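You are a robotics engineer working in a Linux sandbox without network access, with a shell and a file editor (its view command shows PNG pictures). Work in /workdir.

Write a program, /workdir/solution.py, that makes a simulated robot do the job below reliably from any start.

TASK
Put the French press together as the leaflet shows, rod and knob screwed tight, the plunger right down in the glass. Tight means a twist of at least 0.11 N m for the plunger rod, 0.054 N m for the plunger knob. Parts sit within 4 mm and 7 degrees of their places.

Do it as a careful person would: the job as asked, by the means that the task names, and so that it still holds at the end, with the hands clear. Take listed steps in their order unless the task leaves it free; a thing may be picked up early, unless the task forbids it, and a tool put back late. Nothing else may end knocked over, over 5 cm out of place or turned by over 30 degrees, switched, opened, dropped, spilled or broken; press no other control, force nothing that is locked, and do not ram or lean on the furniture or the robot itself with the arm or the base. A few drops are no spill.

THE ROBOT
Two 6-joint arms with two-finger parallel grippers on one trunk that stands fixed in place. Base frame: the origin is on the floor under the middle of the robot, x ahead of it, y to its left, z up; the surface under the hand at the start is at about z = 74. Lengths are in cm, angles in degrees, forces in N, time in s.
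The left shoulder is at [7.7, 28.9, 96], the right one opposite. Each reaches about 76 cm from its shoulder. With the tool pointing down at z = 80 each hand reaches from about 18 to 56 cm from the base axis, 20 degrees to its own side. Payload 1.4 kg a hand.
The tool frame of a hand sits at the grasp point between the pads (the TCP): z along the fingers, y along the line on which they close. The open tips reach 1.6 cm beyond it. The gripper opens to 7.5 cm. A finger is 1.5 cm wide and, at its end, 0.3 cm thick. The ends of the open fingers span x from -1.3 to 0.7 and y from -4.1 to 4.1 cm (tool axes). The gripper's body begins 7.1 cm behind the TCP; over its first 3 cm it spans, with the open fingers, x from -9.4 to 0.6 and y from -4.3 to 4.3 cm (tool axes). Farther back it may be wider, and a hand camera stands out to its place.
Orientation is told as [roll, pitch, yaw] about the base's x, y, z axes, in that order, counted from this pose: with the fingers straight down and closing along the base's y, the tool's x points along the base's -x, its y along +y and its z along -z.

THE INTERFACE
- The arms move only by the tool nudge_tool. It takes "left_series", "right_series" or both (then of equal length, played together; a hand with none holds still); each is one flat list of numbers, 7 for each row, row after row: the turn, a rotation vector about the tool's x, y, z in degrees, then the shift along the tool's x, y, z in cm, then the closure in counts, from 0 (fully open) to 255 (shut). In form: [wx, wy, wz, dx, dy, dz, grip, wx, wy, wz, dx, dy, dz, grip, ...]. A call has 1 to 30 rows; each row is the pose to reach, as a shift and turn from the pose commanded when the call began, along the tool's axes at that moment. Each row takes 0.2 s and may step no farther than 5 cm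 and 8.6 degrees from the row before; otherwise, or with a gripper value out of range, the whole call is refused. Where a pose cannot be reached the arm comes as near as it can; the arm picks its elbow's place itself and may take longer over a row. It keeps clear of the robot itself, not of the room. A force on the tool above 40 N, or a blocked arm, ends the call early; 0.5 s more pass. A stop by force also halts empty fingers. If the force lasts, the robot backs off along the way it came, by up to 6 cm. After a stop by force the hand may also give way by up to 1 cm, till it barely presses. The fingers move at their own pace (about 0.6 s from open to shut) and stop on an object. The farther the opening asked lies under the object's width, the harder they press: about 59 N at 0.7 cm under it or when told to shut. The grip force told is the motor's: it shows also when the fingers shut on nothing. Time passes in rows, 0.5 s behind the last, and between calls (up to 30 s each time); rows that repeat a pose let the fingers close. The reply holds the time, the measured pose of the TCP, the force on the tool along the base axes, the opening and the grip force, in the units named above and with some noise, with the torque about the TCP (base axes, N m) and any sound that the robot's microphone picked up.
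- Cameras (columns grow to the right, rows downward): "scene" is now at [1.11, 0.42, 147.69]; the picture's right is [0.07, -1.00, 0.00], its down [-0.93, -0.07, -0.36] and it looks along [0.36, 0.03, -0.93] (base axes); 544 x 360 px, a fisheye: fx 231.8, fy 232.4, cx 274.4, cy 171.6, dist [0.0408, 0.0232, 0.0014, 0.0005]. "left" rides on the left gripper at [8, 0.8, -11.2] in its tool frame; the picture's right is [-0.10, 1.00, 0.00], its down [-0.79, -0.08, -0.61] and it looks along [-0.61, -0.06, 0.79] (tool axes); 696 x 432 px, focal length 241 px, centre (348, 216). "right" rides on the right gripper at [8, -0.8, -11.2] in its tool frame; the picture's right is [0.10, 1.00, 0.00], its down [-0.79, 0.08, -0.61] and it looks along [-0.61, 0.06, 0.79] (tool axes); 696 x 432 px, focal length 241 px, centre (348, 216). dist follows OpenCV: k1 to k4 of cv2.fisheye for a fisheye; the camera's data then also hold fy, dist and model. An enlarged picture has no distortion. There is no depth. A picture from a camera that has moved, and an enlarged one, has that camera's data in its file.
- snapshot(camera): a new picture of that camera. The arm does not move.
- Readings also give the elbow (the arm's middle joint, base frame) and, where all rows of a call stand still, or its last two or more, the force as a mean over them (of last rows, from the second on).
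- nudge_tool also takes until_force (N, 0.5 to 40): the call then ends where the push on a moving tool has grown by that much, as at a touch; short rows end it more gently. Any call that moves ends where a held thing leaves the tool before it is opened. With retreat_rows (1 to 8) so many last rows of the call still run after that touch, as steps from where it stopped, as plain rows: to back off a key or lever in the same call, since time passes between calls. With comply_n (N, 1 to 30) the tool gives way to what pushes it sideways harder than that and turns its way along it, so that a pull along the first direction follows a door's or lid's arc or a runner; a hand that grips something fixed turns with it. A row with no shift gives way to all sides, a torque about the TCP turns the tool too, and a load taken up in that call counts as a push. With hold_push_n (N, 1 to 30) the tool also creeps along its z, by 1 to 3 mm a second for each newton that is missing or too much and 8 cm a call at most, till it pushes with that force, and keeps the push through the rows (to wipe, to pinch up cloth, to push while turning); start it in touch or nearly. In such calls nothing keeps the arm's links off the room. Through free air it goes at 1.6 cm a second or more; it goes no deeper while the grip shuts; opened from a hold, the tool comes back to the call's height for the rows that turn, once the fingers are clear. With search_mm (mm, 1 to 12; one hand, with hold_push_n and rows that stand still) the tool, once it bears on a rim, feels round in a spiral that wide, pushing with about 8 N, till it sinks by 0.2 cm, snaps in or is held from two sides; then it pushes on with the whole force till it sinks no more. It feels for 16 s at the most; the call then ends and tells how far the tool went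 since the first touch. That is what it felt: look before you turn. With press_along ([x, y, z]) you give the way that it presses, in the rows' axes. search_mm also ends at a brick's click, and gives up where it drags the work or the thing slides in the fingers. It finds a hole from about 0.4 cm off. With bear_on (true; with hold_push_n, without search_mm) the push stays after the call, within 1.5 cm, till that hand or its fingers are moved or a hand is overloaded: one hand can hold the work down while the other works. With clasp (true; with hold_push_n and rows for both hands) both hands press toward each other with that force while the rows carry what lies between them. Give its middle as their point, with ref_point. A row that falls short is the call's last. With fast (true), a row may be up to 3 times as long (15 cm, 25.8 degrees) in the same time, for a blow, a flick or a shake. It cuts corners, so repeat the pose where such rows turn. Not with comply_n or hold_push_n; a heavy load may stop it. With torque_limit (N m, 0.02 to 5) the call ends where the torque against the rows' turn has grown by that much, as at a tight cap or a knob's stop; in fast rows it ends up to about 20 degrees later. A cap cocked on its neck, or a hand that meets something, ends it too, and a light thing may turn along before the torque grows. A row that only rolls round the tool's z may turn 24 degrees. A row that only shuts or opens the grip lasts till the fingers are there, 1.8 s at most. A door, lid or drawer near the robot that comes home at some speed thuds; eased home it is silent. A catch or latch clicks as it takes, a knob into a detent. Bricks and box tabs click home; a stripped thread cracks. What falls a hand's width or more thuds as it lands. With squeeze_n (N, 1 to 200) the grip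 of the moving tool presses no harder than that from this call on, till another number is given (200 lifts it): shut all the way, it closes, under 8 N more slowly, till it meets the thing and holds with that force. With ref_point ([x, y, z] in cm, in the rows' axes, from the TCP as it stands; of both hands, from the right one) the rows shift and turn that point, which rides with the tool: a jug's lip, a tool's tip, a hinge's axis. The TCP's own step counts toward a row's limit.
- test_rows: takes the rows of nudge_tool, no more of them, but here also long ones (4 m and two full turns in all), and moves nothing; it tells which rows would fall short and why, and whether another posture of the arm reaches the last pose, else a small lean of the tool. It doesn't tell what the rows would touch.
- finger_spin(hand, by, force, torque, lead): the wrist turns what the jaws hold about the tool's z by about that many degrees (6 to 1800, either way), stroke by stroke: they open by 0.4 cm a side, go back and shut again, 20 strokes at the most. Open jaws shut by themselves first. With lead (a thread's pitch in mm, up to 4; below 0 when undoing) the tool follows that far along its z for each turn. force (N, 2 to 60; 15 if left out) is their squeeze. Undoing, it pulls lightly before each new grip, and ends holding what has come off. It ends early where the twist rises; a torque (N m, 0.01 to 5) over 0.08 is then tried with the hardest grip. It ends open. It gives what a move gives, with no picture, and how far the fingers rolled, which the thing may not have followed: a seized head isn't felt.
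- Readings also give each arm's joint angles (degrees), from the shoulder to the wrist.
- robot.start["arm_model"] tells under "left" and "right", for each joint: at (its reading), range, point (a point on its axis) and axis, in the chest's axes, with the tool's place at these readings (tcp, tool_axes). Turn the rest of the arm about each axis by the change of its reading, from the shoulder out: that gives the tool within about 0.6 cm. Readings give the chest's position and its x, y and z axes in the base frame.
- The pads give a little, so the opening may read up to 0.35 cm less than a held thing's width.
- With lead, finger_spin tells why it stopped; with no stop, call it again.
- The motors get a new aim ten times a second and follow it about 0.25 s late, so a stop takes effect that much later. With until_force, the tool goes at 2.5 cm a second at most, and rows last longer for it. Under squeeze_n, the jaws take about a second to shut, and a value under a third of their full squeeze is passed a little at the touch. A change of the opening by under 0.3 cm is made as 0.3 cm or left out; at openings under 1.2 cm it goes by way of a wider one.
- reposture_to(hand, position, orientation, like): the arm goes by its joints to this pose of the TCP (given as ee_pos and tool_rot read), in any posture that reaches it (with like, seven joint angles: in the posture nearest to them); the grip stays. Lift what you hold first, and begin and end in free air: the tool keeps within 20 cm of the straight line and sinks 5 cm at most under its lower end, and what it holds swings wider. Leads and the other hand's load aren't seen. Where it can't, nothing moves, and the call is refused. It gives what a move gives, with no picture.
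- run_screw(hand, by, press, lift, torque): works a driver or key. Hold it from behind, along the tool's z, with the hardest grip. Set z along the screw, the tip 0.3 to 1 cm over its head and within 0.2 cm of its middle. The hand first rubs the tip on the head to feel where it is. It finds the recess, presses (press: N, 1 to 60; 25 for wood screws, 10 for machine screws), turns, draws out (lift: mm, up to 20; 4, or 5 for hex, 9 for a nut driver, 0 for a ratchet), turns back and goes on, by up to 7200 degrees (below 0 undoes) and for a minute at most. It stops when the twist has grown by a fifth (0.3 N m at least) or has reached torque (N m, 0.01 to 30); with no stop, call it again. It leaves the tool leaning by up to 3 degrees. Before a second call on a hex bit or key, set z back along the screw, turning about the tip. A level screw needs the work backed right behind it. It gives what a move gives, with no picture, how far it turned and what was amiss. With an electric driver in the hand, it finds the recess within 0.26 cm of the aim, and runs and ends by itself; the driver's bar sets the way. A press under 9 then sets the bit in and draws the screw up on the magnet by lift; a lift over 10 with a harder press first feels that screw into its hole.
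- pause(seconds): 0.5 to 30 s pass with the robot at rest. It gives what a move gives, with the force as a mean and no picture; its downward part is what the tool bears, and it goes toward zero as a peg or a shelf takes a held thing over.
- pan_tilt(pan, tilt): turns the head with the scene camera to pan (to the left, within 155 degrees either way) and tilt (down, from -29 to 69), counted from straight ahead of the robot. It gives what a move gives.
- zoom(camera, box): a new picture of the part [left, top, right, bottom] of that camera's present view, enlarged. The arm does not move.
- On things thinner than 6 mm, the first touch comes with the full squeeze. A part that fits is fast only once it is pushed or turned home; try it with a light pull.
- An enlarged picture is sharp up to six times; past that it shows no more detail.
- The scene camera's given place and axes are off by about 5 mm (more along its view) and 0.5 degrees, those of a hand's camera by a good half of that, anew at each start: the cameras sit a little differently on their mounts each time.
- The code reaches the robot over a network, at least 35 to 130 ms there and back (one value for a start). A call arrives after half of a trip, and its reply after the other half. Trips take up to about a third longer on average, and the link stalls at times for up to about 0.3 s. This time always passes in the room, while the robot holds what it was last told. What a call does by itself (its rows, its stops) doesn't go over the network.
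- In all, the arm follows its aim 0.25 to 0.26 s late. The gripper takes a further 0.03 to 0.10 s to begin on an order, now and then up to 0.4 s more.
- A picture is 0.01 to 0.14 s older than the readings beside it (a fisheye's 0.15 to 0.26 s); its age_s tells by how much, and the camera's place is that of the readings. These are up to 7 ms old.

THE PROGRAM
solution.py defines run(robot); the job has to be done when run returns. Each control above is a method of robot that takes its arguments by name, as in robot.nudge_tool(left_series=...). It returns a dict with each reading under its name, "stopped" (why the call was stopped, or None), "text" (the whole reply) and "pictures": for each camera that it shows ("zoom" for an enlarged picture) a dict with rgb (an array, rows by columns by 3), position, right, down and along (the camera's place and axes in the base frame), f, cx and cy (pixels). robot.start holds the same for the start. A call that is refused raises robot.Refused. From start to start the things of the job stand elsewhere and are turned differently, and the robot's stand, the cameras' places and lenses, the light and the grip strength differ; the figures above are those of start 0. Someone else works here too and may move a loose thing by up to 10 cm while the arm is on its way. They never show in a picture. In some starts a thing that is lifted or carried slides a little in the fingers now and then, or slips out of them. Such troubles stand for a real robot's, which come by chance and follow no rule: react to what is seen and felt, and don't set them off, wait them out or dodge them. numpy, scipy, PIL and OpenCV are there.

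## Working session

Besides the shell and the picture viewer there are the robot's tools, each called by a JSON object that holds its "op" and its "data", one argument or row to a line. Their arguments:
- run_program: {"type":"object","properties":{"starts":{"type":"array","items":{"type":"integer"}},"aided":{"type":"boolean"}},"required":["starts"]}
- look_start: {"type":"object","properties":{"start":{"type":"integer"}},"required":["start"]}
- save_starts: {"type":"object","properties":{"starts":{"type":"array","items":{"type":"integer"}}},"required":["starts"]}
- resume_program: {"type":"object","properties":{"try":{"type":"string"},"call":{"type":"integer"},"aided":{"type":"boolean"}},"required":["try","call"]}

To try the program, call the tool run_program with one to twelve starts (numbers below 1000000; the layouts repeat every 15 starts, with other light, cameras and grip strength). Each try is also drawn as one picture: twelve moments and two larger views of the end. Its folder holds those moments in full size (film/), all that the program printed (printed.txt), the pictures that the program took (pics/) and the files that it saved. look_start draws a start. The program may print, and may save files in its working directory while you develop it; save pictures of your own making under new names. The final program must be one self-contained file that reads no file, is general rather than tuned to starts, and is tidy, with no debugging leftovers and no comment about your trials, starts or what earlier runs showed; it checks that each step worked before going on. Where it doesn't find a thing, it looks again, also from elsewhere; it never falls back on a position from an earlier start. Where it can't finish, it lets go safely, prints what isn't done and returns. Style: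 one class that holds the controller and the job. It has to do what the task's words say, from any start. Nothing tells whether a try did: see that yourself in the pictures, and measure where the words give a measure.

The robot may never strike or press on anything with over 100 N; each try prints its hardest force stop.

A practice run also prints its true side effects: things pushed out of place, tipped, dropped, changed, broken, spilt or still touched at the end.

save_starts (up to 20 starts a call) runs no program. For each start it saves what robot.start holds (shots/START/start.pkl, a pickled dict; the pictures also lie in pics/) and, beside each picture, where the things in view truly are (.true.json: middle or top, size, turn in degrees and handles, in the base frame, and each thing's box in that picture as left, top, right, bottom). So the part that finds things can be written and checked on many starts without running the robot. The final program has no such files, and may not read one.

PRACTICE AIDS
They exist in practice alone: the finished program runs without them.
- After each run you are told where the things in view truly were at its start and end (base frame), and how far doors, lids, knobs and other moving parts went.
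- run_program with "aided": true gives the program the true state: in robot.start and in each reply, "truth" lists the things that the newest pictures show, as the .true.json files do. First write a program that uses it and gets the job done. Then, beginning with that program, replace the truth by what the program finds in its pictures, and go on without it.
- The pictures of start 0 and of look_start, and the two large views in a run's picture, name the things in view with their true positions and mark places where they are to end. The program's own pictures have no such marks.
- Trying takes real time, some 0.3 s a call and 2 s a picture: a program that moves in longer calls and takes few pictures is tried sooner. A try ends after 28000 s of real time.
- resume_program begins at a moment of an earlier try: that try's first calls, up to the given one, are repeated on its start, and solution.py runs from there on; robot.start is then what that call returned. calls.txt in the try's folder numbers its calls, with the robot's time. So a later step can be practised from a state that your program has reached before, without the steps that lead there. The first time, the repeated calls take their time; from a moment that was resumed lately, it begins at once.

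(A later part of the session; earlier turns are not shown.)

```bash
cd /workdir && cat src/a_pic.py src/b_est.py
```

```text
def project(pic, points):
    """Pixels and depths of points given in the camera's frame."""
    depth = points[..., 2]
    return points[..., :2] / np.maximum(depth, .5)[..., None] * pic.f + pic.centre, depth


def hidden(part, points, eye, margin):
    """Which points the part covers from the eye, all in the part's frame."""
    rising = np.nonzero(np.diff(part.outline[:, 1]) > 1e-6)[0]
    (r0, z0), (r1, z1) = part.outline[rising].T, part.outline[rising + 1].T
    ray = unit(eye - points)
    height, rise = points[:, 2:], np.where(abs(ray[:, 2:]) < 1e-4, 1e-4, ray[:, 2:])
    run = np.linalg.norm(ray[:, :2], axis=1, keepdims=True) + 1e-6
    ends = (z0 - height) / rise, (z1 - height) / rise
    enter, leave = np.maximum(np.minimum(*ends), .04), np.maximum(*ends)
    nearest = -(points[:, :2] * ray[:, :2]).sum(1, keepdims=True) / run ** 2
    miss = np.maximum((points[:, :2] ** 2).sum(1, keepdims=True) - (nearest * run) ** 2, 0)
    slope = (r1 - r0) / (z1 - z0)
    skew = np.clip(slope * rise / run, -.9999, .9999)
    t = np.clip(nearest + skew * np.sqrt(miss / (1 - skew ** 2)) / run, enter, np.maximum(leave, enter))
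    gap = np.sqrt(miss + ((t - nearest) * run) ** 2) - r0 - slope * (height + t * rise - z0)
    return ((leave > enter) & (gap < margin)).any(1)


def contour(part, eye, spacing):
    """Points and tangents on the part's rings and silhouette as seen from the eye."""
    if part.lines is not None:
        k = np.linspace(0, 1, 12)[:, None]
        start, span = part.lines[:, :1], part.lines[:, 1:] - part.lines[:, :1]
        return (start + k * span).reshape(-1, 3), np.repeat(unit(span[:, 0]), len(k), 0)
    facing, distance = np.arctan2(eye[1], eye[0]), np.hypot(eye[0], eye[1]) + 1e-6
    points, tangents = [], []
    for r, z in part.rings:
        n = int(np.clip(2 * np.pi * r / spacing, 12, 70))
        a = facing + (np.arange(n) + .5) * 2 * np.pi / n
        points.append(np.c_[r * np.cos(a), r * np.sin(a), np.full(n, z)])
        tangents.append(np.c_[-np.sin(a), np.cos(a), np.zeros(n)])
    for (r0, z0), (r1, z1) in zip(part.outline, part.outline[1:]):
        if z1 - z0 < .1 or r0 == 0:
            continue
        cosine = (r0 + (r1 - r0) * (eye[2] - z0) / (z1 - z0)) / distance
        n = int(min((z1 - z0) * distance / np.linalg.norm(eye) / spacing, 40))
        if abs(cosine) < .97 and n > 0:
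            for a in facing + np.arccos(cosine) * np.array([-1, 1]):
                low, high = (np.array([r * np.cos(a), r * np.sin(a), z]) for r, z in ((r0, z0), (r1, z1)))
                points.append(low + (np.arange(n)[:, None] + .5) / n * (high - low))
                tangents.append(np.tile(unit(high - low), (n, 1)))
    points, tangents = np.vstack(points), np.vstack(tangents)
    seen = ~hidden(part, points, eye, -.012) | part.clear
    return points[seen], tangents[seen]


def edge_points(pic, part, T, blockers=(), step=5):
    """The visible edge points of a part at the pose T in the camera's frame.

    blockers are (part, pose) pairs that may stand in the way.
    """
    spacing = step * max((T @ [0, 0, part.height / 2, 1])[2], 4) / pic.f
    local, tangents = contour(part, inverse(T)[:3, 3], spacing)
    points = carry(T, local)
    uv, depth = project(pic, points)
    seen = (depth > 2) & (uv > 3).all(1) & (uv < np.array(pic.mask.shape[::-1]) - 4).all(1)
    if part.lines is None:
        seen[seen] = pic.mask[uv[seen, 1].astype(int), uv[seen, 0].astype(int)] == 0
        for other, pose in blockers:
            if other is not part and not other.clear and seen.any():
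                back = inverse(pose)
                seen[seen] = ~hidden(other, carry(back, points[seen]), back[:3, 3], .03)
    plane = np.cross(tangents[seen] @ T[:3, :3].T, points[seen])
    plane /= np.linalg.norm(plane[:, :2], axis=1, keepdims=True) + 1e-9
    return Record(local=local[seen], uv=uv[seen], normal=plane[:, :2], plane=plane, depth=depth[seen])


def edge_peaks(pic, edge, reach):
    """Offsets (pixels) along each point's normal, and how clearly an edge lies at each."""
    blur = .8 if reach <= 4 else 1.2 if reach <= 8 else 2.
    if blur not in pic.cache:
        image = cv2.GaussianBlur(pic.image, (0, 0), blur)
        grain = np.linalg.norm(image[::3, 2::3] - image[::3, :-2:3], axis=2) / 2
        pic.cache[blur] = image, 2.5 * np.percentile(grain[grain > 0], 35) + 1.5 / blur
    image, faint = pic.cache[blur]
    step = max(.5, reach / 12)
    offsets = np.arange(-reach - 2 * step, reach + 2.01 * step, step)
    across = offsets[None, :, None] * edge.normal[:, None]
    along = edge.normal[:, ::-1] * [1, -1] * 1.2 * blur
    profile = sum(cv2.remap(image, ((edge.uv + k * along)[:, None] + across).astype(np.float32), None,
                            cv2.INTER_CUBIC, borderMode=cv2.BORDER_REPLICATE) for k in range(-2, 3)) / 5
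    slope = np.linalg.norm(profile[:, 2:] - profile[:, :-2], axis=2) / (2 * step)
    a, b, c = slope[:, :-2], slope[:, 1:-1], slope[:, 2:]
    place = offsets[2:-2] + step * np.clip(.5 * (a - c) / np.minimum(a - 2 * b + c, -1e-6), -.5, .5)
    clarity = b ** 2 / (b ** 2 + faint ** 2) * (.75 + .25 * b / (b + 4 * faint))
    return place, np.where((b >= a) & (b > c), clarity, 0) ** 2


def edge_match(pic, uv, normal, shrink):
    """How well sets of pixels lie on edges with the given normals, give or take shrink pixels."""
    if ('match', shrink) not in pic.cache:
        image = cv2.GaussianBlur(pic.image, (0, 0), .5 * shrink + .3)[::shrink, ::shrink]
        gx, gy = cv2.Sobel(image, cv2.CV_32F, 1, 0) / 8, cv2.Sobel(image, cv2.CV_32F, 0, 1) / 8
        xx, xy, yy = (gx * gx).sum(2), (gx * gy).sum(2), (gy * gy).sum(2)
        power = xx + yy + 1e-6
        faint = 2.5 * np.sqrt(np.percentile(power, 50)) + 1.5
        ridge, maps = power / cv2.dilate(power, np.ones((3, 3))), []
        for a in np.arange(8) * np.pi / 8:
            g = (np.cos(a) ** 2 * xx + np.sin(2 * a) * xy + np.sin(a) ** 2 * yy).astype(np.float32)
            response = cv2.dilate((g / power) ** 4 * g / (g + faint ** 2) * ridge, np.ones((3, 3)))
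            response -= .6 * cv2.blur(response, (15, 15))
            response[[0, -1]] = response[:, [0, -1]] = 0
            maps.append(response)
        pic.cache['match', shrink] = np.array(maps)
    maps = pic.cache['match', shrink]
    way = np.round(np.arctan2(normal[:, 1], normal[:, 0]) * 8 / np.pi).astype(int) % 8
    u, v = (np.clip(uv[..., i] / shrink + .5, 0, maps.shape[2 - i] - 1).astype(int) for i in (0, 1))
    return maps[way, v, u].mean(-1)


def tint(pic, uv=None):
    """log(R/G), log(B/G) and the log of the brightness over the picture's median, at pixels."""
    if 'tint' not in pic.cache:
        red, green, blue = np.log(cv2.GaussianBlur(pic.rgb.astype(np.float32), (0, 0), 1) + 6).transpose(2, 0, 1)
        light = (red + green + blue) / 3
        pic.cache['tint'] = np.dstack([red - green, blue - green, light - np.median(light[pic.mask == 0])])
    image = pic.cache['tint']
    if uv is None:
        return image
    u, v = (np.clip(uv[..., i] + .5, 0, image.shape[1 - i] - 1).astype(int) for i in (0, 1))
    return image[v, u]


def circle(radius, height, n=12):
    a = np.arange(n) * 2 * np.pi / n
    return np.c_[radius * np.cos(a), radius * np.sin(a), np.full(n, height)]


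def grid(*axes):
    return np.stack(np.meshgrid(*axes, indexing='ij'), -1).reshape(-1, len(axes))


def camera_pose(data):
    T = shift(data['position'])
    T[:3, :3] = Rotation.from_matrix(np.array([data['right'], data['down'], data['along']]).T).as_matrix()
    return T


def fisheye_pixel(data, point):
    x, y, z = carry(inverse(camera_pose(data)), np.array([point], float))[0]
    off = np.hypot(x, y) + 1e-9
    angle = np.arctan2(off, z)
    angle *= 1 + sum(k * angle ** (2 * i + 2) for i, k in enumerate(data['dist']))
    return np.array([data['cx'] + data['f'] * angle * x / off, data['cy'] + data['fy'] * angle * y / off])


class FrenchPress:
    """The controller and the job."""

    def __init__(self, robot):
        self.robot = robot
        self.x, self.P = np.zeros(0), np.zeros((0, 0))
        self.scene = self.add_node('scene', None, np.eye(4), [.5, .5, .5, .4, .4, .7])
        self.left, self.right = self.arms = [self.add_arm('left', 1), self.add_arm('right', -1)]
        self.parts = {name: self.add_part(name, **data) for name, data in PARTS.items()}
        (self.cross, self.silver, self.red, self.gold, self.spiral, self.rod, self.guard, self.lid,
         self.bush, self.knob, self.glass, self.frame) = self.parts.values()
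        self.random = np.random.default_rng(0)
        self.room = self.view = None
        self.handle = 0

    # ---- The state: every camera and part is a node that hangs on an arm, a part or the room.

    def allot(self, mean, sigma):
        n = len(self.x)
        self.x = np.r_[self.x, mean]
        self.P = np.pad(self.P, (0, len(sigma)))
        self.P[n:, n:] = np.diag(np.square(sigma))
        return slice(n, len(self.x))

    def add_node(self, name, parent, rest, sigma):
        return Record(name=name, parent=parent, rest=rest, pivot=0, slot=self.allot(np.zeros(len(sigma)), sigma))

    def add_part(self, name, outline, rings, **data):
        part = self.add_node(name, None, np.eye(4), np.zeros(6))
        vars(part).update(data, outline=np.array(outline, float), rings=rings, lines=None, found=False,
                          height=outline[-1][1], radius=max(outline)[0], clear=name == 'glass beaker')
        return part

    def add_arm(self, name, side):
        """An arm's errors: joint zeros, sag under gravity, and the seat of its shoulder."""
        arm = Record(name=name, side=side, held=None, closure=0, command=None,
                     slack=np.zeros(6), way=np.zeros(6), bias=np.zeros(6))
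        arm.zeros = self.allot([0, .3, .2, 0, 0, 0], [.3, .5, .6, 4.5, 3.5, 5])
        arm.sag = self.allot([0, .055, 0, .3, .6, 0], [0, .02, .05, .3, .5, 0])
        arm.seat = self.allot([0, -1.15, 0, 0, 0, -.3], [.2, .35, .3, .4, .3, .3])
        coupling = np.eye(len(self.x))
        coupling[arm.seat.start + 3, arm.zeros.start + 3] = .38
        self.P = coupling @ self.P @ coupling.T
        self.read_joints(arm, self.robot.start)
        mount = inverse(forward(side, arm.q)[0]) @ camera_pose(self.robot.start['pictures'][name])
        arm.camera = self.add_node(name, arm, mount, [.25, .25, .25, .18, .18, .35])
        arm.fingers = self.add_node('fingers', arm, np.eye(4), np.zeros(6))
        edges = FINGER_EDGES + [0, OPEN / 2, 0]
        vars(arm.fingers).update(lines=np.vstack([edges, edges * [1, -1, 1]]), height=0)
        return arm

    def read_joints(self, arm, reply):
        """Take the joint readings, refined by the finer reading of the tool's position."""
        q = np.array(reply[arm.name + '_joint angles'])[[0, 1, 3, 4, 5, 6]]
        places = forward(arm.side, q + np.vstack([np.zeros(6), .01 * np.eye(6)]))[0][:, :3, 3]
        rate = 100 * (places[1:] - places[0])
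        arm.q = q + rate @ np.linalg.solve(rate.T @ rate + .25 * np.eye(3), reply[arm.name + '_ee_pos'] - places[0])
        arm.opening = reply[arm.name + '_grip_width']
        arm.force = np.array(reply[arm.name + '_contact_force'])
        arm.torque = np.array(reply[arm.name + '_wrist_torque'])

    def seat_error(self, arm, x):
        origin = shift(shoulder(arm.side))
        return origin @ motion(x[..., arm.seat]) @ inverse(origin)

    def joint_error(self, arm, q, x):
        return x[..., arm.zeros] + x[..., arm.sag] * gravity_torque(arm.side, q)

    def pose(self, node, x=None):
        """Where a tool, camera or part truly is, for the present state or for the states x."""
        x = self.x if x is None else x
        if node is None:
            return np.eye(4)
        if node is self.left or node is self.right:
            q = node.q + node.slack + self.joint_error(node, node.q, x)
            return self.seat_error(node, x) @ forward(node.side, q)[0]
        return self.pose(node.parent, x) @ node.rest @ motion(x[..., node.slot]) @ shift([0, 0, -node.pivot])

    def place(self, node):
        return self.pose(node)[:3, 3]

    def hang(self, part, parent, T, sigma, pivot=0):
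        """From now on the part goes with the parent; T is its pose relative to it."""
        part.parent, part.rest, part.pivot, part.found = parent, T @ shift([0, 0, pivot]), pivot, True
        self.x[part.slot] = self.P[part.slot] = self.P[:, part.slot] = 0
        self.doubt(part.slot, sigma)

    def stand(self, part, position, sigma):
        self.hang(part, None, shift(position), [0, 0, 0, sigma, sigma, .01])

    def doubt(self, slot, sigma):
        self.P[slot, slot] += np.diag(np.square(sigma))

    def known(self):
        return [part for part in self.parts.values() if part.found]

    def state_axes(self):
        """The state's independent errors, one standard deviation in each row."""
        variances, vectors = np.linalg.eigh(self.P)
        keep = variances > 1e-11
        return (vectors[:, keep] * np.sqrt(variances[keep])).T

    # ---- Pictures

    def picture(self, camera, data, swing=np.eye(4)):
        """Wrap a pinhole picture and mask what the arms cover in it."""
        rgb = data['rgb']
        pic = Record(camera=camera, swing=swing, rgb=rgb, image=16 * np.sqrt(rgb.astype(np.float32) + 4),
                     f=data['f'], centre=np.array([data['cx'], data['cy']]) - .5, cache={},
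                     mask=(rgb.max(2) == 0).astype(np.uint8))
        pic.mask = cv2.dilate(cv2.erode(pic.mask, np.ones((7, 7))), np.ones((15, 15)))
        eye = self.eye(pic)
        for arm in self.arms:
            tool = eye @ self.pose(arm)
            margin = .1 if camera is arm.camera else .3
            finger = (FINGER_HULL[:, None] + margin * grid(*[[-1, 1]] * 3)).reshape(-1, 3) + [0, arm.opening / 2, 0]
            rack = grid([-1, 1.9], [-6.5, 6.5], [-6.4, -11])
            for corners in finger, finger * [1, -1, 1], rack:
                uv, depth = project(pic, carry(tool, corners))
                if depth.min() > 1:
                    cv2.fillConvexPoly(pic.mask, cv2.convexHull(uv.astype(np.int32)), 1)
            if camera is not arm.camera:
                centres, radii = self.balls(arm, arm.q[None], self.pose(arm)[None], arm.opening)
                uv, depth = project(pic, carry(eye, centres[0]))
                for (u, v), z, r in zip(uv, depth, radii):
                    if z > 2 * r > 1.9:
                        cv2.circle(pic.mask, (int(u), int(v)), int(1.15 * pic.f * (r + .3) / z), 1, -1)
        return pic

    def balls(self, arm, q, tools, opening):
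        hand = hand_balls(arm.side, opening)
        centres, radii = link_balls(arm.side, q)
        return np.concatenate([carry(tools, hand[:, :3]), centres], 1), np.r_[hand[:, 3], radii]

    def eye(self, pic, x=None):
        """Takes base coordinates to those of the picture's camera."""
        return inverse(self.pose(pic.camera, x) @ pic.swing)

    def edges(self, pic, parts, x=None, step=5):
        eye = self.eye(pic, x)
        blockers = [(part, eye @ self.pose(part, x)) for part in self.known()]
        return [edge_points(pic, part, eye @ self.pose(part, x), blockers, step) for part in parts]

    def sweep(self, pic, parts):
        """The state, within its three most telling errors, that lays the parts best on edges."""
        edges = self.edges(pic, parts, step=8)
        normal = np.vstack([edge.normal for edge in edges])
        if len(normal) < 8:
            return self.x
        some = slice(None, None, len(normal) // 250 + 1)

        def pixels(x):
            eye = self.eye(pic, x)
            points = [carry(eye @ self.pose(part, x), edge.local) for part, edge in zip(parts, edges)]
            return project(pic, np.concatenate(points, -2)[..., some, :])[0]

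        axes = self.state_axes()
        moves = (pixels(self.x + .01 * axes) - pixels(self.x)).reshape(len(axes), -1) / .01
        mix, sigma, _ = np.linalg.svd(moves / np.sqrt(moves.shape[1] / 2), full_matrices=False)
        sigma = sigma[:3] + 1e-6
        ways = mix[:, :3].T @ axes / sigma[:, None]
        best, span = np.zeros(3), 3 * sigma
        while span.max() > 4:
            step = max(span.max() / 10, 1.5)
            trials = best + step * grid(*[np.arange(-k, k + 1) for k in np.round(span / step)])
            score = edge_match(pic, pixels(self.x + trials @ ways), normal[some], int(.7 * step + .5))
            best = trials[np.argmax(score * (1 - .015 * ((trials / sigma) ** 2).sum(1)))]
            span = np.minimum(span, 2 * step)
        return self.x + best @ ways

    def fit(self, pic, parts, guess):
        """An iterated Kalman update on the parts' edges: state, covariance and each part's score.

        The score is the share of a part's visible outline that was met; nan if too little shows.
        """
        axes = self.state_axes()
        n = len(axes)
        z = np.linalg.lstsq(axes.T, guess - self.x, rcond=None)[0]
        fine = max(1, pic.f / 700) if pic.camera is not self.scene else 1
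        for reach in fine * np.array([6, 4, 2.5]):
            x = self.x + (z + np.vstack([np.zeros(n), .001 * np.eye(n)])) @ axes
            eye, rows = self.eye(pic, x), []
            for i, (part, edge) in enumerate(zip(parts, self.edges(pic, parts, x[0]))):
                if len(edge.uv) >= 10:
                    T = eye @ self.pose(part, x)
                    lever = (edge.plane * (pic.f / edge.depth)[:, None])[:, :, None] * np.pad(
                        edge.local, ((0, 0), (0, 1)), constant_values=1)[:, None]
                    rate = lever.reshape(-1, 12) @ (T[1:, :3] - T[0, :3]).reshape(n, 12).T / .001
                    noise = np.hypot(.5, .015 * pic.f / edge.depth)
                    rows.append((rate, *edge_peaks(pic, edge, reach), noise, np.full(len(noise), i)))
            if not rows:
                return self.x, self.P, np.full(len(parts), np.nan)
            offsets = np.vstack([row[1] for row in rows])
            rate, clarity, noise, owner = (np.concatenate([row[i] for row in rows]) for i in (0, 2, 3, 4))
            share = np.minimum(1, 25 / np.bincount(owner)[owner])
            step = np.zeros(n)
            for width in reach * np.array([.6, .6, .5, .5, .4, .4, .33, .33]):
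                pull = clarity * np.exp(-.5 * ((offsets - (rate @ step)[:, None]) / width) ** 2)
                total = pull.sum(1)
                weight = share * total / (total + .25) / np.maximum(noise, .6 * width) ** 2
                information = rate.T @ (rate * weight[:, None]) + np.eye(n)
                step = np.linalg.solve(information, rate.T @ (weight * (pull * offsets).sum(1) / (total + 1e-9)) - z)
            z = z + step
        hit = np.sqrt(clarity * np.exp(-((offsets - (rate @ step)[:, None]) / (2.4 * noise[:, None])) ** 2)).max(1)
        scores = np.array([hit[owner == i].mean() if i in owner else np.nan for i in range(len(parts))])
        return self.x + z @ axes, axes.T @ np.linalg.solve(information, axes), scores

    def observe(self, pic, parts):
        """Update the state from those parts that show where expected; returns all their scores."""
        x, P, scores = self.fit(pic, parts, self.sweep(pic, parts))
        good = [part for part, score in zip(parts, scores) if score > SEEN]
        if good and (scores <= SEEN).any():
            x, P, _ = self.fit(pic, good, x)
        if good:
            self.x, self.P = x, (P + P.T) / 2
        return dict(zip((part.name for part in parts), scores))

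    def colour_miss(self, pic, part, T):
        """How far the colour on the part, at poses T in the camera's frame, is from its own."""
        colour = np.median(tint(pic, project(pic, carry(T, circle(*part.paint)))[0]), -2)
        return np.linalg.norm((colour - part.colour) * COLOUR_WEIGHT, axis=-1)

    def find(self, pic, part, region):
        """Search the region (two corners) for a standing part, and take it into the state."""
        eye = self.eye(pic)
        others = [other for other in self.known() if other is not part]
        blockers = [(other, eye @ self.pose(other)) for other in others]
        places, scores = [], []
        for middle in grid(*[np.arange(low + 4, high + 4, 8) for low, high in np.transpose(region)], [part.foot]):
            edge = edge_points(pic, part, eye @ shift(middle), step=7)
            if len(edge.uv) < 10:
                continue
            some = slice(None, None, len(edge.uv) // 60 + 1)
            shrink = int(np.clip(.25 * pic.f / edge.depth.mean() + .5, 1, 6))
            spots = middle + grid(np.arange(-4, 4, .3), np.arange(-4, 4, .3), [0])
            for other in others:
                spots = spots[np.linalg.norm((spots - self.place(other))[:, :2], axis=1) > other.radius + part.radius]
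            T = eye @ shift(spots)
            score = edge_match(pic, project(pic, carry(T, edge.local[some]))[0], edge.normal[some], shrink)
            places.append(spots)
            scores.append(score - .25 * np.minimum(self.colour_miss(pic, part, T), 1))
        if not places:
            return False
        places, scores, best = np.vstack(places), np.concatenate(scores), None
        for _ in range(3):
            spot = places[scores.argmax()]
            scores[np.linalg.norm(places - spot, axis=1) < 2] = -1
            self.stand(part, spot, 1.5)
            x, P, (score,) = self.fit(pic, [part], self.x)
            miss = self.colour_miss(pic, part, self.eye(pic, x) @ self.pose(part, x))
            part.log = getattr(part, 'log', []) + [(spot, score, miss)]
            if score > SEEN and miss < 1 and (best is None or score - .4 * miss > best[0]):
                best = score - .4 * miss, spot, x, P
        part.found = best is not None
        if best:
            self.stand(part, best[1], 1.5)
            self.x, self.P = best[2:]
        return part.found

    def overhead(self, tiles):
        """Join enlarged scene pictures into one that looks straight down on the table."""
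        given = self.scene.rest = camera_pose(tiles[0])
        cells = grid(FAR - np.arange(88 * PER_CM) / PER_CM, LEFT - np.arange(108 * PER_CM) / PER_CM, [TABLE])
        points = carry(inverse(given), cells).reshape(88 * PER_CM, -1, 3)
        total, weights = 0, 1e-9
        for tile in tiles:
            uv = (points[..., :2] / points[..., 2:] * tile['f'] + [tile['cx'] - .5, tile['cy'] - .5]).astype(np.float32)
            weight = np.minimum(uv, np.array(tile['rgb'].shape[1::-1]) - 1 - uv).min(-1, keepdims=True).clip(0) ** 4
            total, weights = total + weight * cv2.remap(tile['rgb'], uv, None, cv2.INTER_CUBIC), weights + weight
        position = given[:3, 3]
        view = dict(rgb=np.round(total / weights).astype(np.uint8), f=PER_CM * (position[2] - TABLE),
                    cx=PER_CM * (LEFT - position[1]) + .5, cy=PER_CM * (FAR - position[0]) + .5)
        return self.picture(self.scene, view, inverse(given) @ shift(position) @ turn(2, 90) @ TOOL_DOWN)
```

```bash
cd /workdir && cat src/c_mot.py
```

```text
    # ---- Looking

    def zoom(self, camera, centre, half_size, limits):
        half = np.minimum(half_size, np.array(limits) / 2)
        centre = np.clip(centre, half, limits - half)
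        box = [int(v) for v in np.r_[centre - half, centre + half]]
        return self.robot.zoom(camera=camera, box=box)['pictures']['zoom']

    def scene_zoom(self, point, half_size):
        return self.zoom('scene', fisheye_pixel(self.view, point), half_size, self.view['rgb'].shape[1::-1])

    def scene_picture(self, point, half_size=45):
        data = self.scene_zoom(point, half_size)
        self.scene.rest = camera_pose(data)
        return self.picture(self.scene, data)

    def hand_picture(self, arm, point=None, extent=None):
        """The hand camera's whole view, or the part of it within extent of a point."""
        if point is None:
            return self.picture(arm.camera, self.robot.snapshot(camera=arm.name)['pictures'][arm.name])
        lens = self.robot.start['pictures'][arm.name]
        size = np.array(lens['rgb'].shape[1::-1])
        x, y, z = carry(inverse(self.pose(arm.camera)), point[None])[0]
        centre = np.array([lens['cx'], lens['cy']]) + lens['f'] * np.array([x, y]) / z
        half = max(lens['f'] * extent / z, size[1] / 8) * size / size[1]
        return self.picture(arm.camera, self.zoom(arm.name, centre, half, size))

    def root(self, part):
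        while part.parent is not None and part.parent.name in PARTS:
            part = part.parent
        return part

    def group(self, part):
        """The part and all that rides on it."""
        riders = [other for other in self.known() if other.parent is part]
        return [part] + [member for rider in riders for member in self.group(rider)]

    def standing(self):
        return [part for part in self.known() if self.root(part).parent is None]

    def survey(self):
        """With the arms out of the way, find every loose part that is not where it was."""
        for arm in self.arms:
            self.park(arm)
        pic = self.overhead([self.scene_zoom((x, y * spread, TABLE), 56)
                             for x, spread in ((31, .9), (60, 1.15)) for y in (20, -5, -31)])
        if self.known():
            scores = self.observe(pic, self.standing())
            for part in self.standing():
                if part.parent is None and scores[part.name] <= CLEAR_SIGHT:
                    part.found = False
        for part in sorted(self.parts.values(), key=lambda part: -part.radius - np.linalg.norm(part.colour)):
            if not part.found:
                self.find(pic, part, WORKSPACE)
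        if self.frame.found:
            self.find_handle(pic)
        if self.room is None:
            self.map_room(pic)

    def find_handle(self, pic):
        angles = np.arange(0, 360, 4)
        T = self.eye(pic) @ self.pose(self.frame) @ turn(2, angles)
        colours = np.array([tint(pic, project(pic, carry(T, HANDLE + [0, y, 0]))[0]) for y in (0, -1.5, 1.5)])
        unlike = np.linalg.norm(colours - self.knob.colour, axis=-1).clip(0, .6).mean(-1)
        self.handle = angles[np.argmin(unlike[0] - .35 * (unlike[1] + unlike[2]))]

    def map_room(self, pic):
        """Tell the bare table from the board, the wall and other things on it, on a 1 cm grid."""
        eye, skipped = self.eye(pic), cv2.dilate(pic.mask, np.ones((11 * PER_CM, 11 * PER_CM)))
        for part in self.known():
            points = np.vstack([circle(part.radius + 1, z) for z in (0, part.height + .3)])
            if part is self.frame:
                points = np.vstack([points] + [carry(turn(2, self.handle + a), 1.15 * HANDLE) for a in (-10, 10)])
            uv = project(pic, carry(eye @ self.pose(part), points))[0]
            cv2.fillConvexPoly(skipped, cv2.convexHull(uv.astype(np.int32)), 1)
        cells = grid(np.arange(FAR + 1), np.arange(-60, 61), [TABLE]).reshape(FAR + 1, -1, 3)
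        uv = project(pic, carry(eye, cells))[0]
        inside = (uv > 0).all(-1) & (uv < np.array(skipped.shape[::-1]) - 1).all(-1)
        inside[inside] = skipped[uv[inside][:, 1].astype(int), uv[inside][:, 0].astype(int)] == 0
        colour = ndimage.median_filter(tint(pic)[::2, ::2, :2], (3, 3, 1))
        colour = colour[tuple(np.clip(uv[..., 1 - i] / 2, 0, colour.shape[i] - 1).astype(int) for i in (0, 1))]
        off = colour - np.median(colour[30:70, 25:70][inside[30:70, 25:70]], 0)
        kinds = np.select([np.linalg.norm(off, axis=-1) < .08, off[..., 0] - off[..., 1] > .4], [0, 1], 2)
        wall = np.percentile(cells[inside & (kinds == 0)][:, 1], 99.7)
        kinds = kinds[tuple(ndimage.distance_transform_edt(~inside, return_distances=False, return_indices=True))]
        bare = ndimage.binary_closing(np.pad(kinds == 0, 2, 'edge'), np.ones((2, 2)))[2:-2, 2:-2]
        top = np.maximum.accumulate(ndimage.binary_opening(bare, np.ones((1, 5))), 0)
        front = np.median(top.argmax(0)[20:70])
        on_board = [self.place(part) for part in self.known() if part.foot > TABLE]
        near = np.linalg.norm((cells[:, :, None] - np.reshape(on_board, (-1, 3)))[..., :2], axis=-1).min(-1, initial=99) < 11
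        board = ndimage.binary_dilation(ndimage.binary_opening(near & (kinds == 1) & (cells[..., 0] > front), np.ones((3, 3))), np.ones((3, 3)))
        clutter = ~bare & ~board & (cells[..., 0] > front + 2) & (cells[..., 1] < wall - 1)
        clutter = ndimage.binary_fill_holes(ndimage.binary_opening(clutter, np.ones((2, 2))))
        labels = ndimage.label(clutter)[0]
        backed = clutter & np.isin(labels, labels[-1])
        heights = np.where(backed, np.minimum(4.7 * ndimage.distance_transform_edt(backed), 30), 7 * clutter)
        self.room = Record(
            wall=wall, floor=np.where(board, BOARD, TABLE),
            free=ndimage.distance_transform_edt(bare & ~board & (cells[..., 0] > front) & (cells[..., 1] < wall)),
            gaps=ndimage.distance_transform_edt(np.arange(60) >= heights[..., None]) - .5,
            posts=[(x, y, (BOARD + 76.6) / 2, 1.5, .9, 0) for x, y, _ in on_board])

    # ---- Keeping clear

    def cylinders(self, part):
        """The part as upright cylinders: middle, radius, half height and rounding."""
        T, solids = self.pose(part), []
        slim = [z for r, z in part.outline if r < .45 * part.radius and z > 0 and part is not self.frame]
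        steps = [0] + slim[:1] + [part.height]
        for low, high in zip(steps, steps[1:]):
            radius = max([r for r, z in part.outline if low < z <= high] + [.3])
            solids.append((*(T @ [0, 0, (low + high) / 2, 1])[:3], radius, (high - low) / 2, 0))
        if part is self.frame:
            solids += [(*(T @ turn(2, self.handle) @ [r, 0, 4.6, 1])[:3], 1, 4.2, 0) for r in (4.5, 6.1, 7.7)]
        return solids

    def clearance(self, arm, tools, opening, ignore=(), load=None):
        """For tool poses: the room left around the arm and its load, and under them (-9 out of reach).

        load is (parts, the tool's pose at which they are where they are now).
        """
        q = backward(arm.side, inverse(self.seat_error(arm, self.x)) @ tools) - self.x[arm.zeros]
        ok = ((q > JOINT_MIN + 2.5) & (q < JOINT_MAX - 2.5)).all(-1)
        around, under = np.full((2, len(tools)), -9.)
        if not ok.any():
            return around, under
        centres, radii = self.balls(arm, q[ok], tools[ok], opening)
        sizes = np.c_[0 * radii, 0 * radii, radii]
        if load is None and arm.held is not None:
            load = self.group(arm.held), self.pose(arm)
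        if load:
            solids = np.array([solid for part in load[0] for solid in self.cylinders(part)])
            centres = np.concatenate([centres, carry(tools[ok] @ inverse(load[1]), solids[:, :3])], 1)
            sizes, ignore = np.vstack([sizes, solids[:, 3:]]), [*ignore, *load[0]]
        x, y, z = centres.astype(np.float32).transpose(2, 0, 1)
        wide, high, rounding = sizes.astype(np.float32).T
        other = self.left if arm is self.right else self.right
        things = [(*centre, 0, 0, radius + .5) for centre, radius in
                  zip(*(np.squeeze(a) for a in self.balls(other, other.q[None], self.pose(other)[None], OPEN)))
                  if radius > 1.5] + [TRUNK, (*self.place(other), 0, 0, 4.5)]
        things += [solid for part in self.known() if not any(part is p for p in ignore) for solid in self.cylinders(part)]
        gaps = np.full(x.shape, 20, np.float32)
        floor = TABLE
        if self.room is not None:
            things += self.room.posts
            gaps = ndimage.map_coordinates(self.room.gaps, [x, y + 60, z - TABLE], order=1, mode='nearest')
            gaps = np.minimum(gaps, self.room.wall - y) - wide
            floor = ndimage.map_coordinates(self.room.floor, [x, y + 60], order=0, mode='nearest')
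        for cx, cy, cz, radius, half, round_ in np.array(things, np.float32):
            level = np.maximum(np.sqrt((x - cx) ** 2 + (y - cy) ** 2) - wide - radius, 0)
            gaps = np.minimum(gaps, np.sqrt(level ** 2 + np.maximum(abs(z - cz) - high - half, 0) ** 2) - round_)
        around[ok], under[ok] = (gaps - rounding).min(1), (z - high - rounding - (rounding > .9) - floor).min(1)
        return around, under

    def route(self, arm, goal):
        """Waypoints to the goal that keep well clear of everything."""
        start = self.pose(arm)

        def room(tools):
            return np.minimum(*self.clearance(arm, tools, arm.opening))

        least = min(1.8, room(np.array([start, goal])).min() - .3)
        for count, scatter in ((0, 0), (26, 9), (60, 15), (90, 22)):
            ends = [lifted(T, h) for T in (start, goal) for h in (4, 9, 15, 21)] if count else []
            extra = between(start, goal, self.random.random(3 * count + 1))
            for T in extra:
                if arm.held is None:
                    T[:] = T @ turn(1, self.random.uniform(-10, 30))
                T[:3, :3] = turn(2, self.random.normal(0, 2 * scatter))[:3, :3] @ T[:3, :3]
                T[:3, 3] += self.random.normal([-3, 0, 6], scatter)
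            nodes = np.array([*ends, *extra])
            nodes = np.array([start, goal, *nodes[room(nodes) > least + .7][:count]])
            pairs = [(i, j) for j in range(len(nodes)) for i in range(j)]
            lengths = distance(nodes[[i for i, _ in pairs]], nodes[[j for _, j in pairs]])
            near = np.argsort(lengths)[:8 * count + 1]
            ways = [between(*nodes[list(pairs[k])], np.linspace(0, 1, int(lengths[k] / 2) + 3)) for k in near]
            gaps = np.split(room(np.vstack(ways)), np.cumsum([len(way) for way in ways])[:-1])
            if not count and gaps[0].min() > min(5, max(gaps[0][[0, -1]].min() - .3, 0)) and (
                    lengths[0] < 12 or gaps[0].min() > 4):
                return [goal]
            costs = np.zeros((len(nodes), len(nodes)))
            for k, gap in zip(near, gaps):
                if gap.min() > max(least, -3):
                    costs[pairs[k]] = 3 + lengths[k] * (1 + .06 * np.mean(np.maximum(7 - gap, 0) ** 2))
            before = dijkstra(costs, directed=False, indices=1, return_predecessors=True)[1]
            if count and before[0] >= 0:
                path = [before[0]]
                while path[-1] != 1:
                    path.append(before[path[-1]])
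                return list(nodes[path])
        raise Trouble('there is no clear way for the %s hand' % arm.name)

    # ---- Moving

    def aim(self, arm, tools):
        """The joint angles that truly put the tool at these poses."""
        q = backward(arm.side, inverse(self.seat_error(arm, self.x)) @ tools)
        if np.isnan(q).any():
            raise Trouble('the %s arm is too short' % arm.name)
        return q - self.joint_error(arm, q - self.x[arm.zeros], self.x)

    def take_over(self, arm):
        """Make the commanded pose known by ordering the arm to where it is."""
        q = np.clip(arm.q, JOINT_MIN + .5, JOINT_MAX - .5)
        T = forward(arm.side, q)[0]
        angles = Rotation.from_matrix((T @ TOOL_DOWN)[:3, :3]).as_euler('xyz', degrees=True)
        reply = self.robot.reposture_to(hand=arm.name, position=T[:3, 3].tolist(), orientation=angles.tolist(),
                                        like=np.insert(q, 2, 0).tolist())
        self.read_joints(arm, reply)
        arm.command, arm.way, arm.bias = q, np.zeros(6), np.zeros(6)

    def send(self, arm, commands, **options):
        """Play rows of commanded joint angles."""
        for first in range(0, len(commands), 30):
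            chunk = commands[first:first + 30]
            moves = screw(inverse(forward(arm.side, arm.command)[0]) @ forward(arm.side, chunk)[0])
            rows = np.c_[moves, np.full(len(moves), arm.closure)].round(4)
            reply = self.robot.nudge_tool(**{arm.name + '_series': rows.ravel().tolist()}, **options)
            self.read_joints(arm, reply)
            arm.command = chunk[-1]
            if reply['stopped']:
                arm.command = None
                raise Trouble('the %s arm stopped: %s' % (arm.name, reply['stopped']))

    def follow(self, arm, path, touching=False):
        """Lead the joints along a path, each command ahead by the joint's friction and backlash."""
        if arm.command is None:
            self.take_over(arm)
        start = reached = turned = arm.q + arm.slack
        commands, moved = [], np.zeros(6, bool)
        for q in path:
            active = abs(q - reached) > .03
            way = np.where(active, np.sign(q - reached), arm.way)
            turned = np.where(way != arm.way, reached, turned)
            arm.way, reached, moved = way, np.where(active, q, reached), moved | active
            commands.append(np.where(moved, reached + arm.bias + way * (FRICTION_LAG + BACKLASH), arm.command))
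        self.send(arm, np.clip(commands + commands[-1:], JOINT_MIN, JOINT_MAX))
        arm.slack = np.clip(turned - arm.q, -BACKLASH, BACKLASH)
        if not touching:
            lag = arm.command - arm.q - arm.way * FRICTION_LAG
            arm.bias = np.where(moved, np.clip(lag, -2, 2), arm.bias)
        self.doubt(arm.zeros, DRIFT * np.sqrt(np.minimum(abs(np.array(path) - start).max(0).max() / 30, 1) + .02))

    def move(self, arm, *goals, speed=16, touching=False):
        """Move the tool along straight lines, easing in and out of each."""
        start, tools = self.pose(arm), []
        for goal in goals:
            n = int(distance(start, goal) * np.pi / 2 / min(.2 * speed, 2.1)) + 2
            tools.extend(between(start, goal, .5 - .5 * np.cos(np.pi * np.arange(1, n + 1) / n)))
            start = goal
        self.follow(arm, self.aim(arm, np.array(tools)), touching)

    def travel(self, arm, goal):
        self.move(arm, *self.route(arm, goal))

    def park(self, arm):
        goal = tool_pose(*PARKED[arm.name])
        if arm.held is not None:
            goal = swing(self.pose(arm.held)[:3, 2], [0, 0, 1]) @ self.pose(arm)
            goal = turn(2, PARKED[arm.name][1] - np.degrees(np.arctan2(-goal[0, 1], goal[1, 1]))) @ goal
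            goal[:3, 3] = PARKED[arm.name][0]
        if distance(self.pose(arm), goal) > 4:
            self.travel(arm, goal) if self.room else self.move(arm, goal)

    def settle(self, arm, goal, point=(0, 0, 0), tolerance=.04, height_tolerance=.15):
        """Bring a point of the tool exactly where it is in the goal pose, with few and light joints."""
        point, weight = np.r_[point, 1], np.array([1, 1, tolerance / height_tolerance])
        for _ in range(5):
            now = self.pose(arm)
            miss = ((goal - now) @ point)[:3]
            if np.linalg.norm(miss * weight) < tolerance:
                return
            q = arm.q + arm.slack
            places = (forward(arm.side, q + self.x[arm.zeros] + np.vstack([np.zeros(6), .01 * np.eye(6)]))[0] @ point)
            rate = 100 * (places[1:, :3] - places[0, :3]) * weight
            for joints in [3, 4], [0, 3, 4], [1, 3, 4], [2, 3, 4], [0, 1, 2]:
                step = np.zeros(6)
                step[joints] = np.linalg.solve(rate[joints] @ rate[joints].T + 1e-4 * np.eye(len(joints)),
                                               rate[joints] @ (miss * weight))
                if np.linalg.norm(step @ rate - miss * weight) < .7 * tolerance and abs(step).max() < .8:
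                    self.follow(arm, [q + step])
                    break
            else:
                self.move(arm, goal, speed=5)

    def grip(self, arm, opening, force=None):
        arm.closure = int(round(255 * np.clip(1 - opening / OPEN, 0, 1)))
        if arm.command is None:
            self.take_over(arm)
        self.send(arm, np.tile(arm.command, (2, 1)), **({'squeeze_n': force} if force else {}))

    def calibrate(self, arm):
        """Learn the errors of the arm and its camera from a few views of the parts."""
        for position, heading, lean in CALIBRATION_VIEWS:
            goal = tool_pose(np.multiply(position, [1, arm.side, 1]), heading * arm.side, lean)
            self.move(arm, goal)
            pic = self.hand_picture(arm)
            self.observe(pic, [arm.fingers])
            self.observe(pic, self.known())
        self.park(arm)
```

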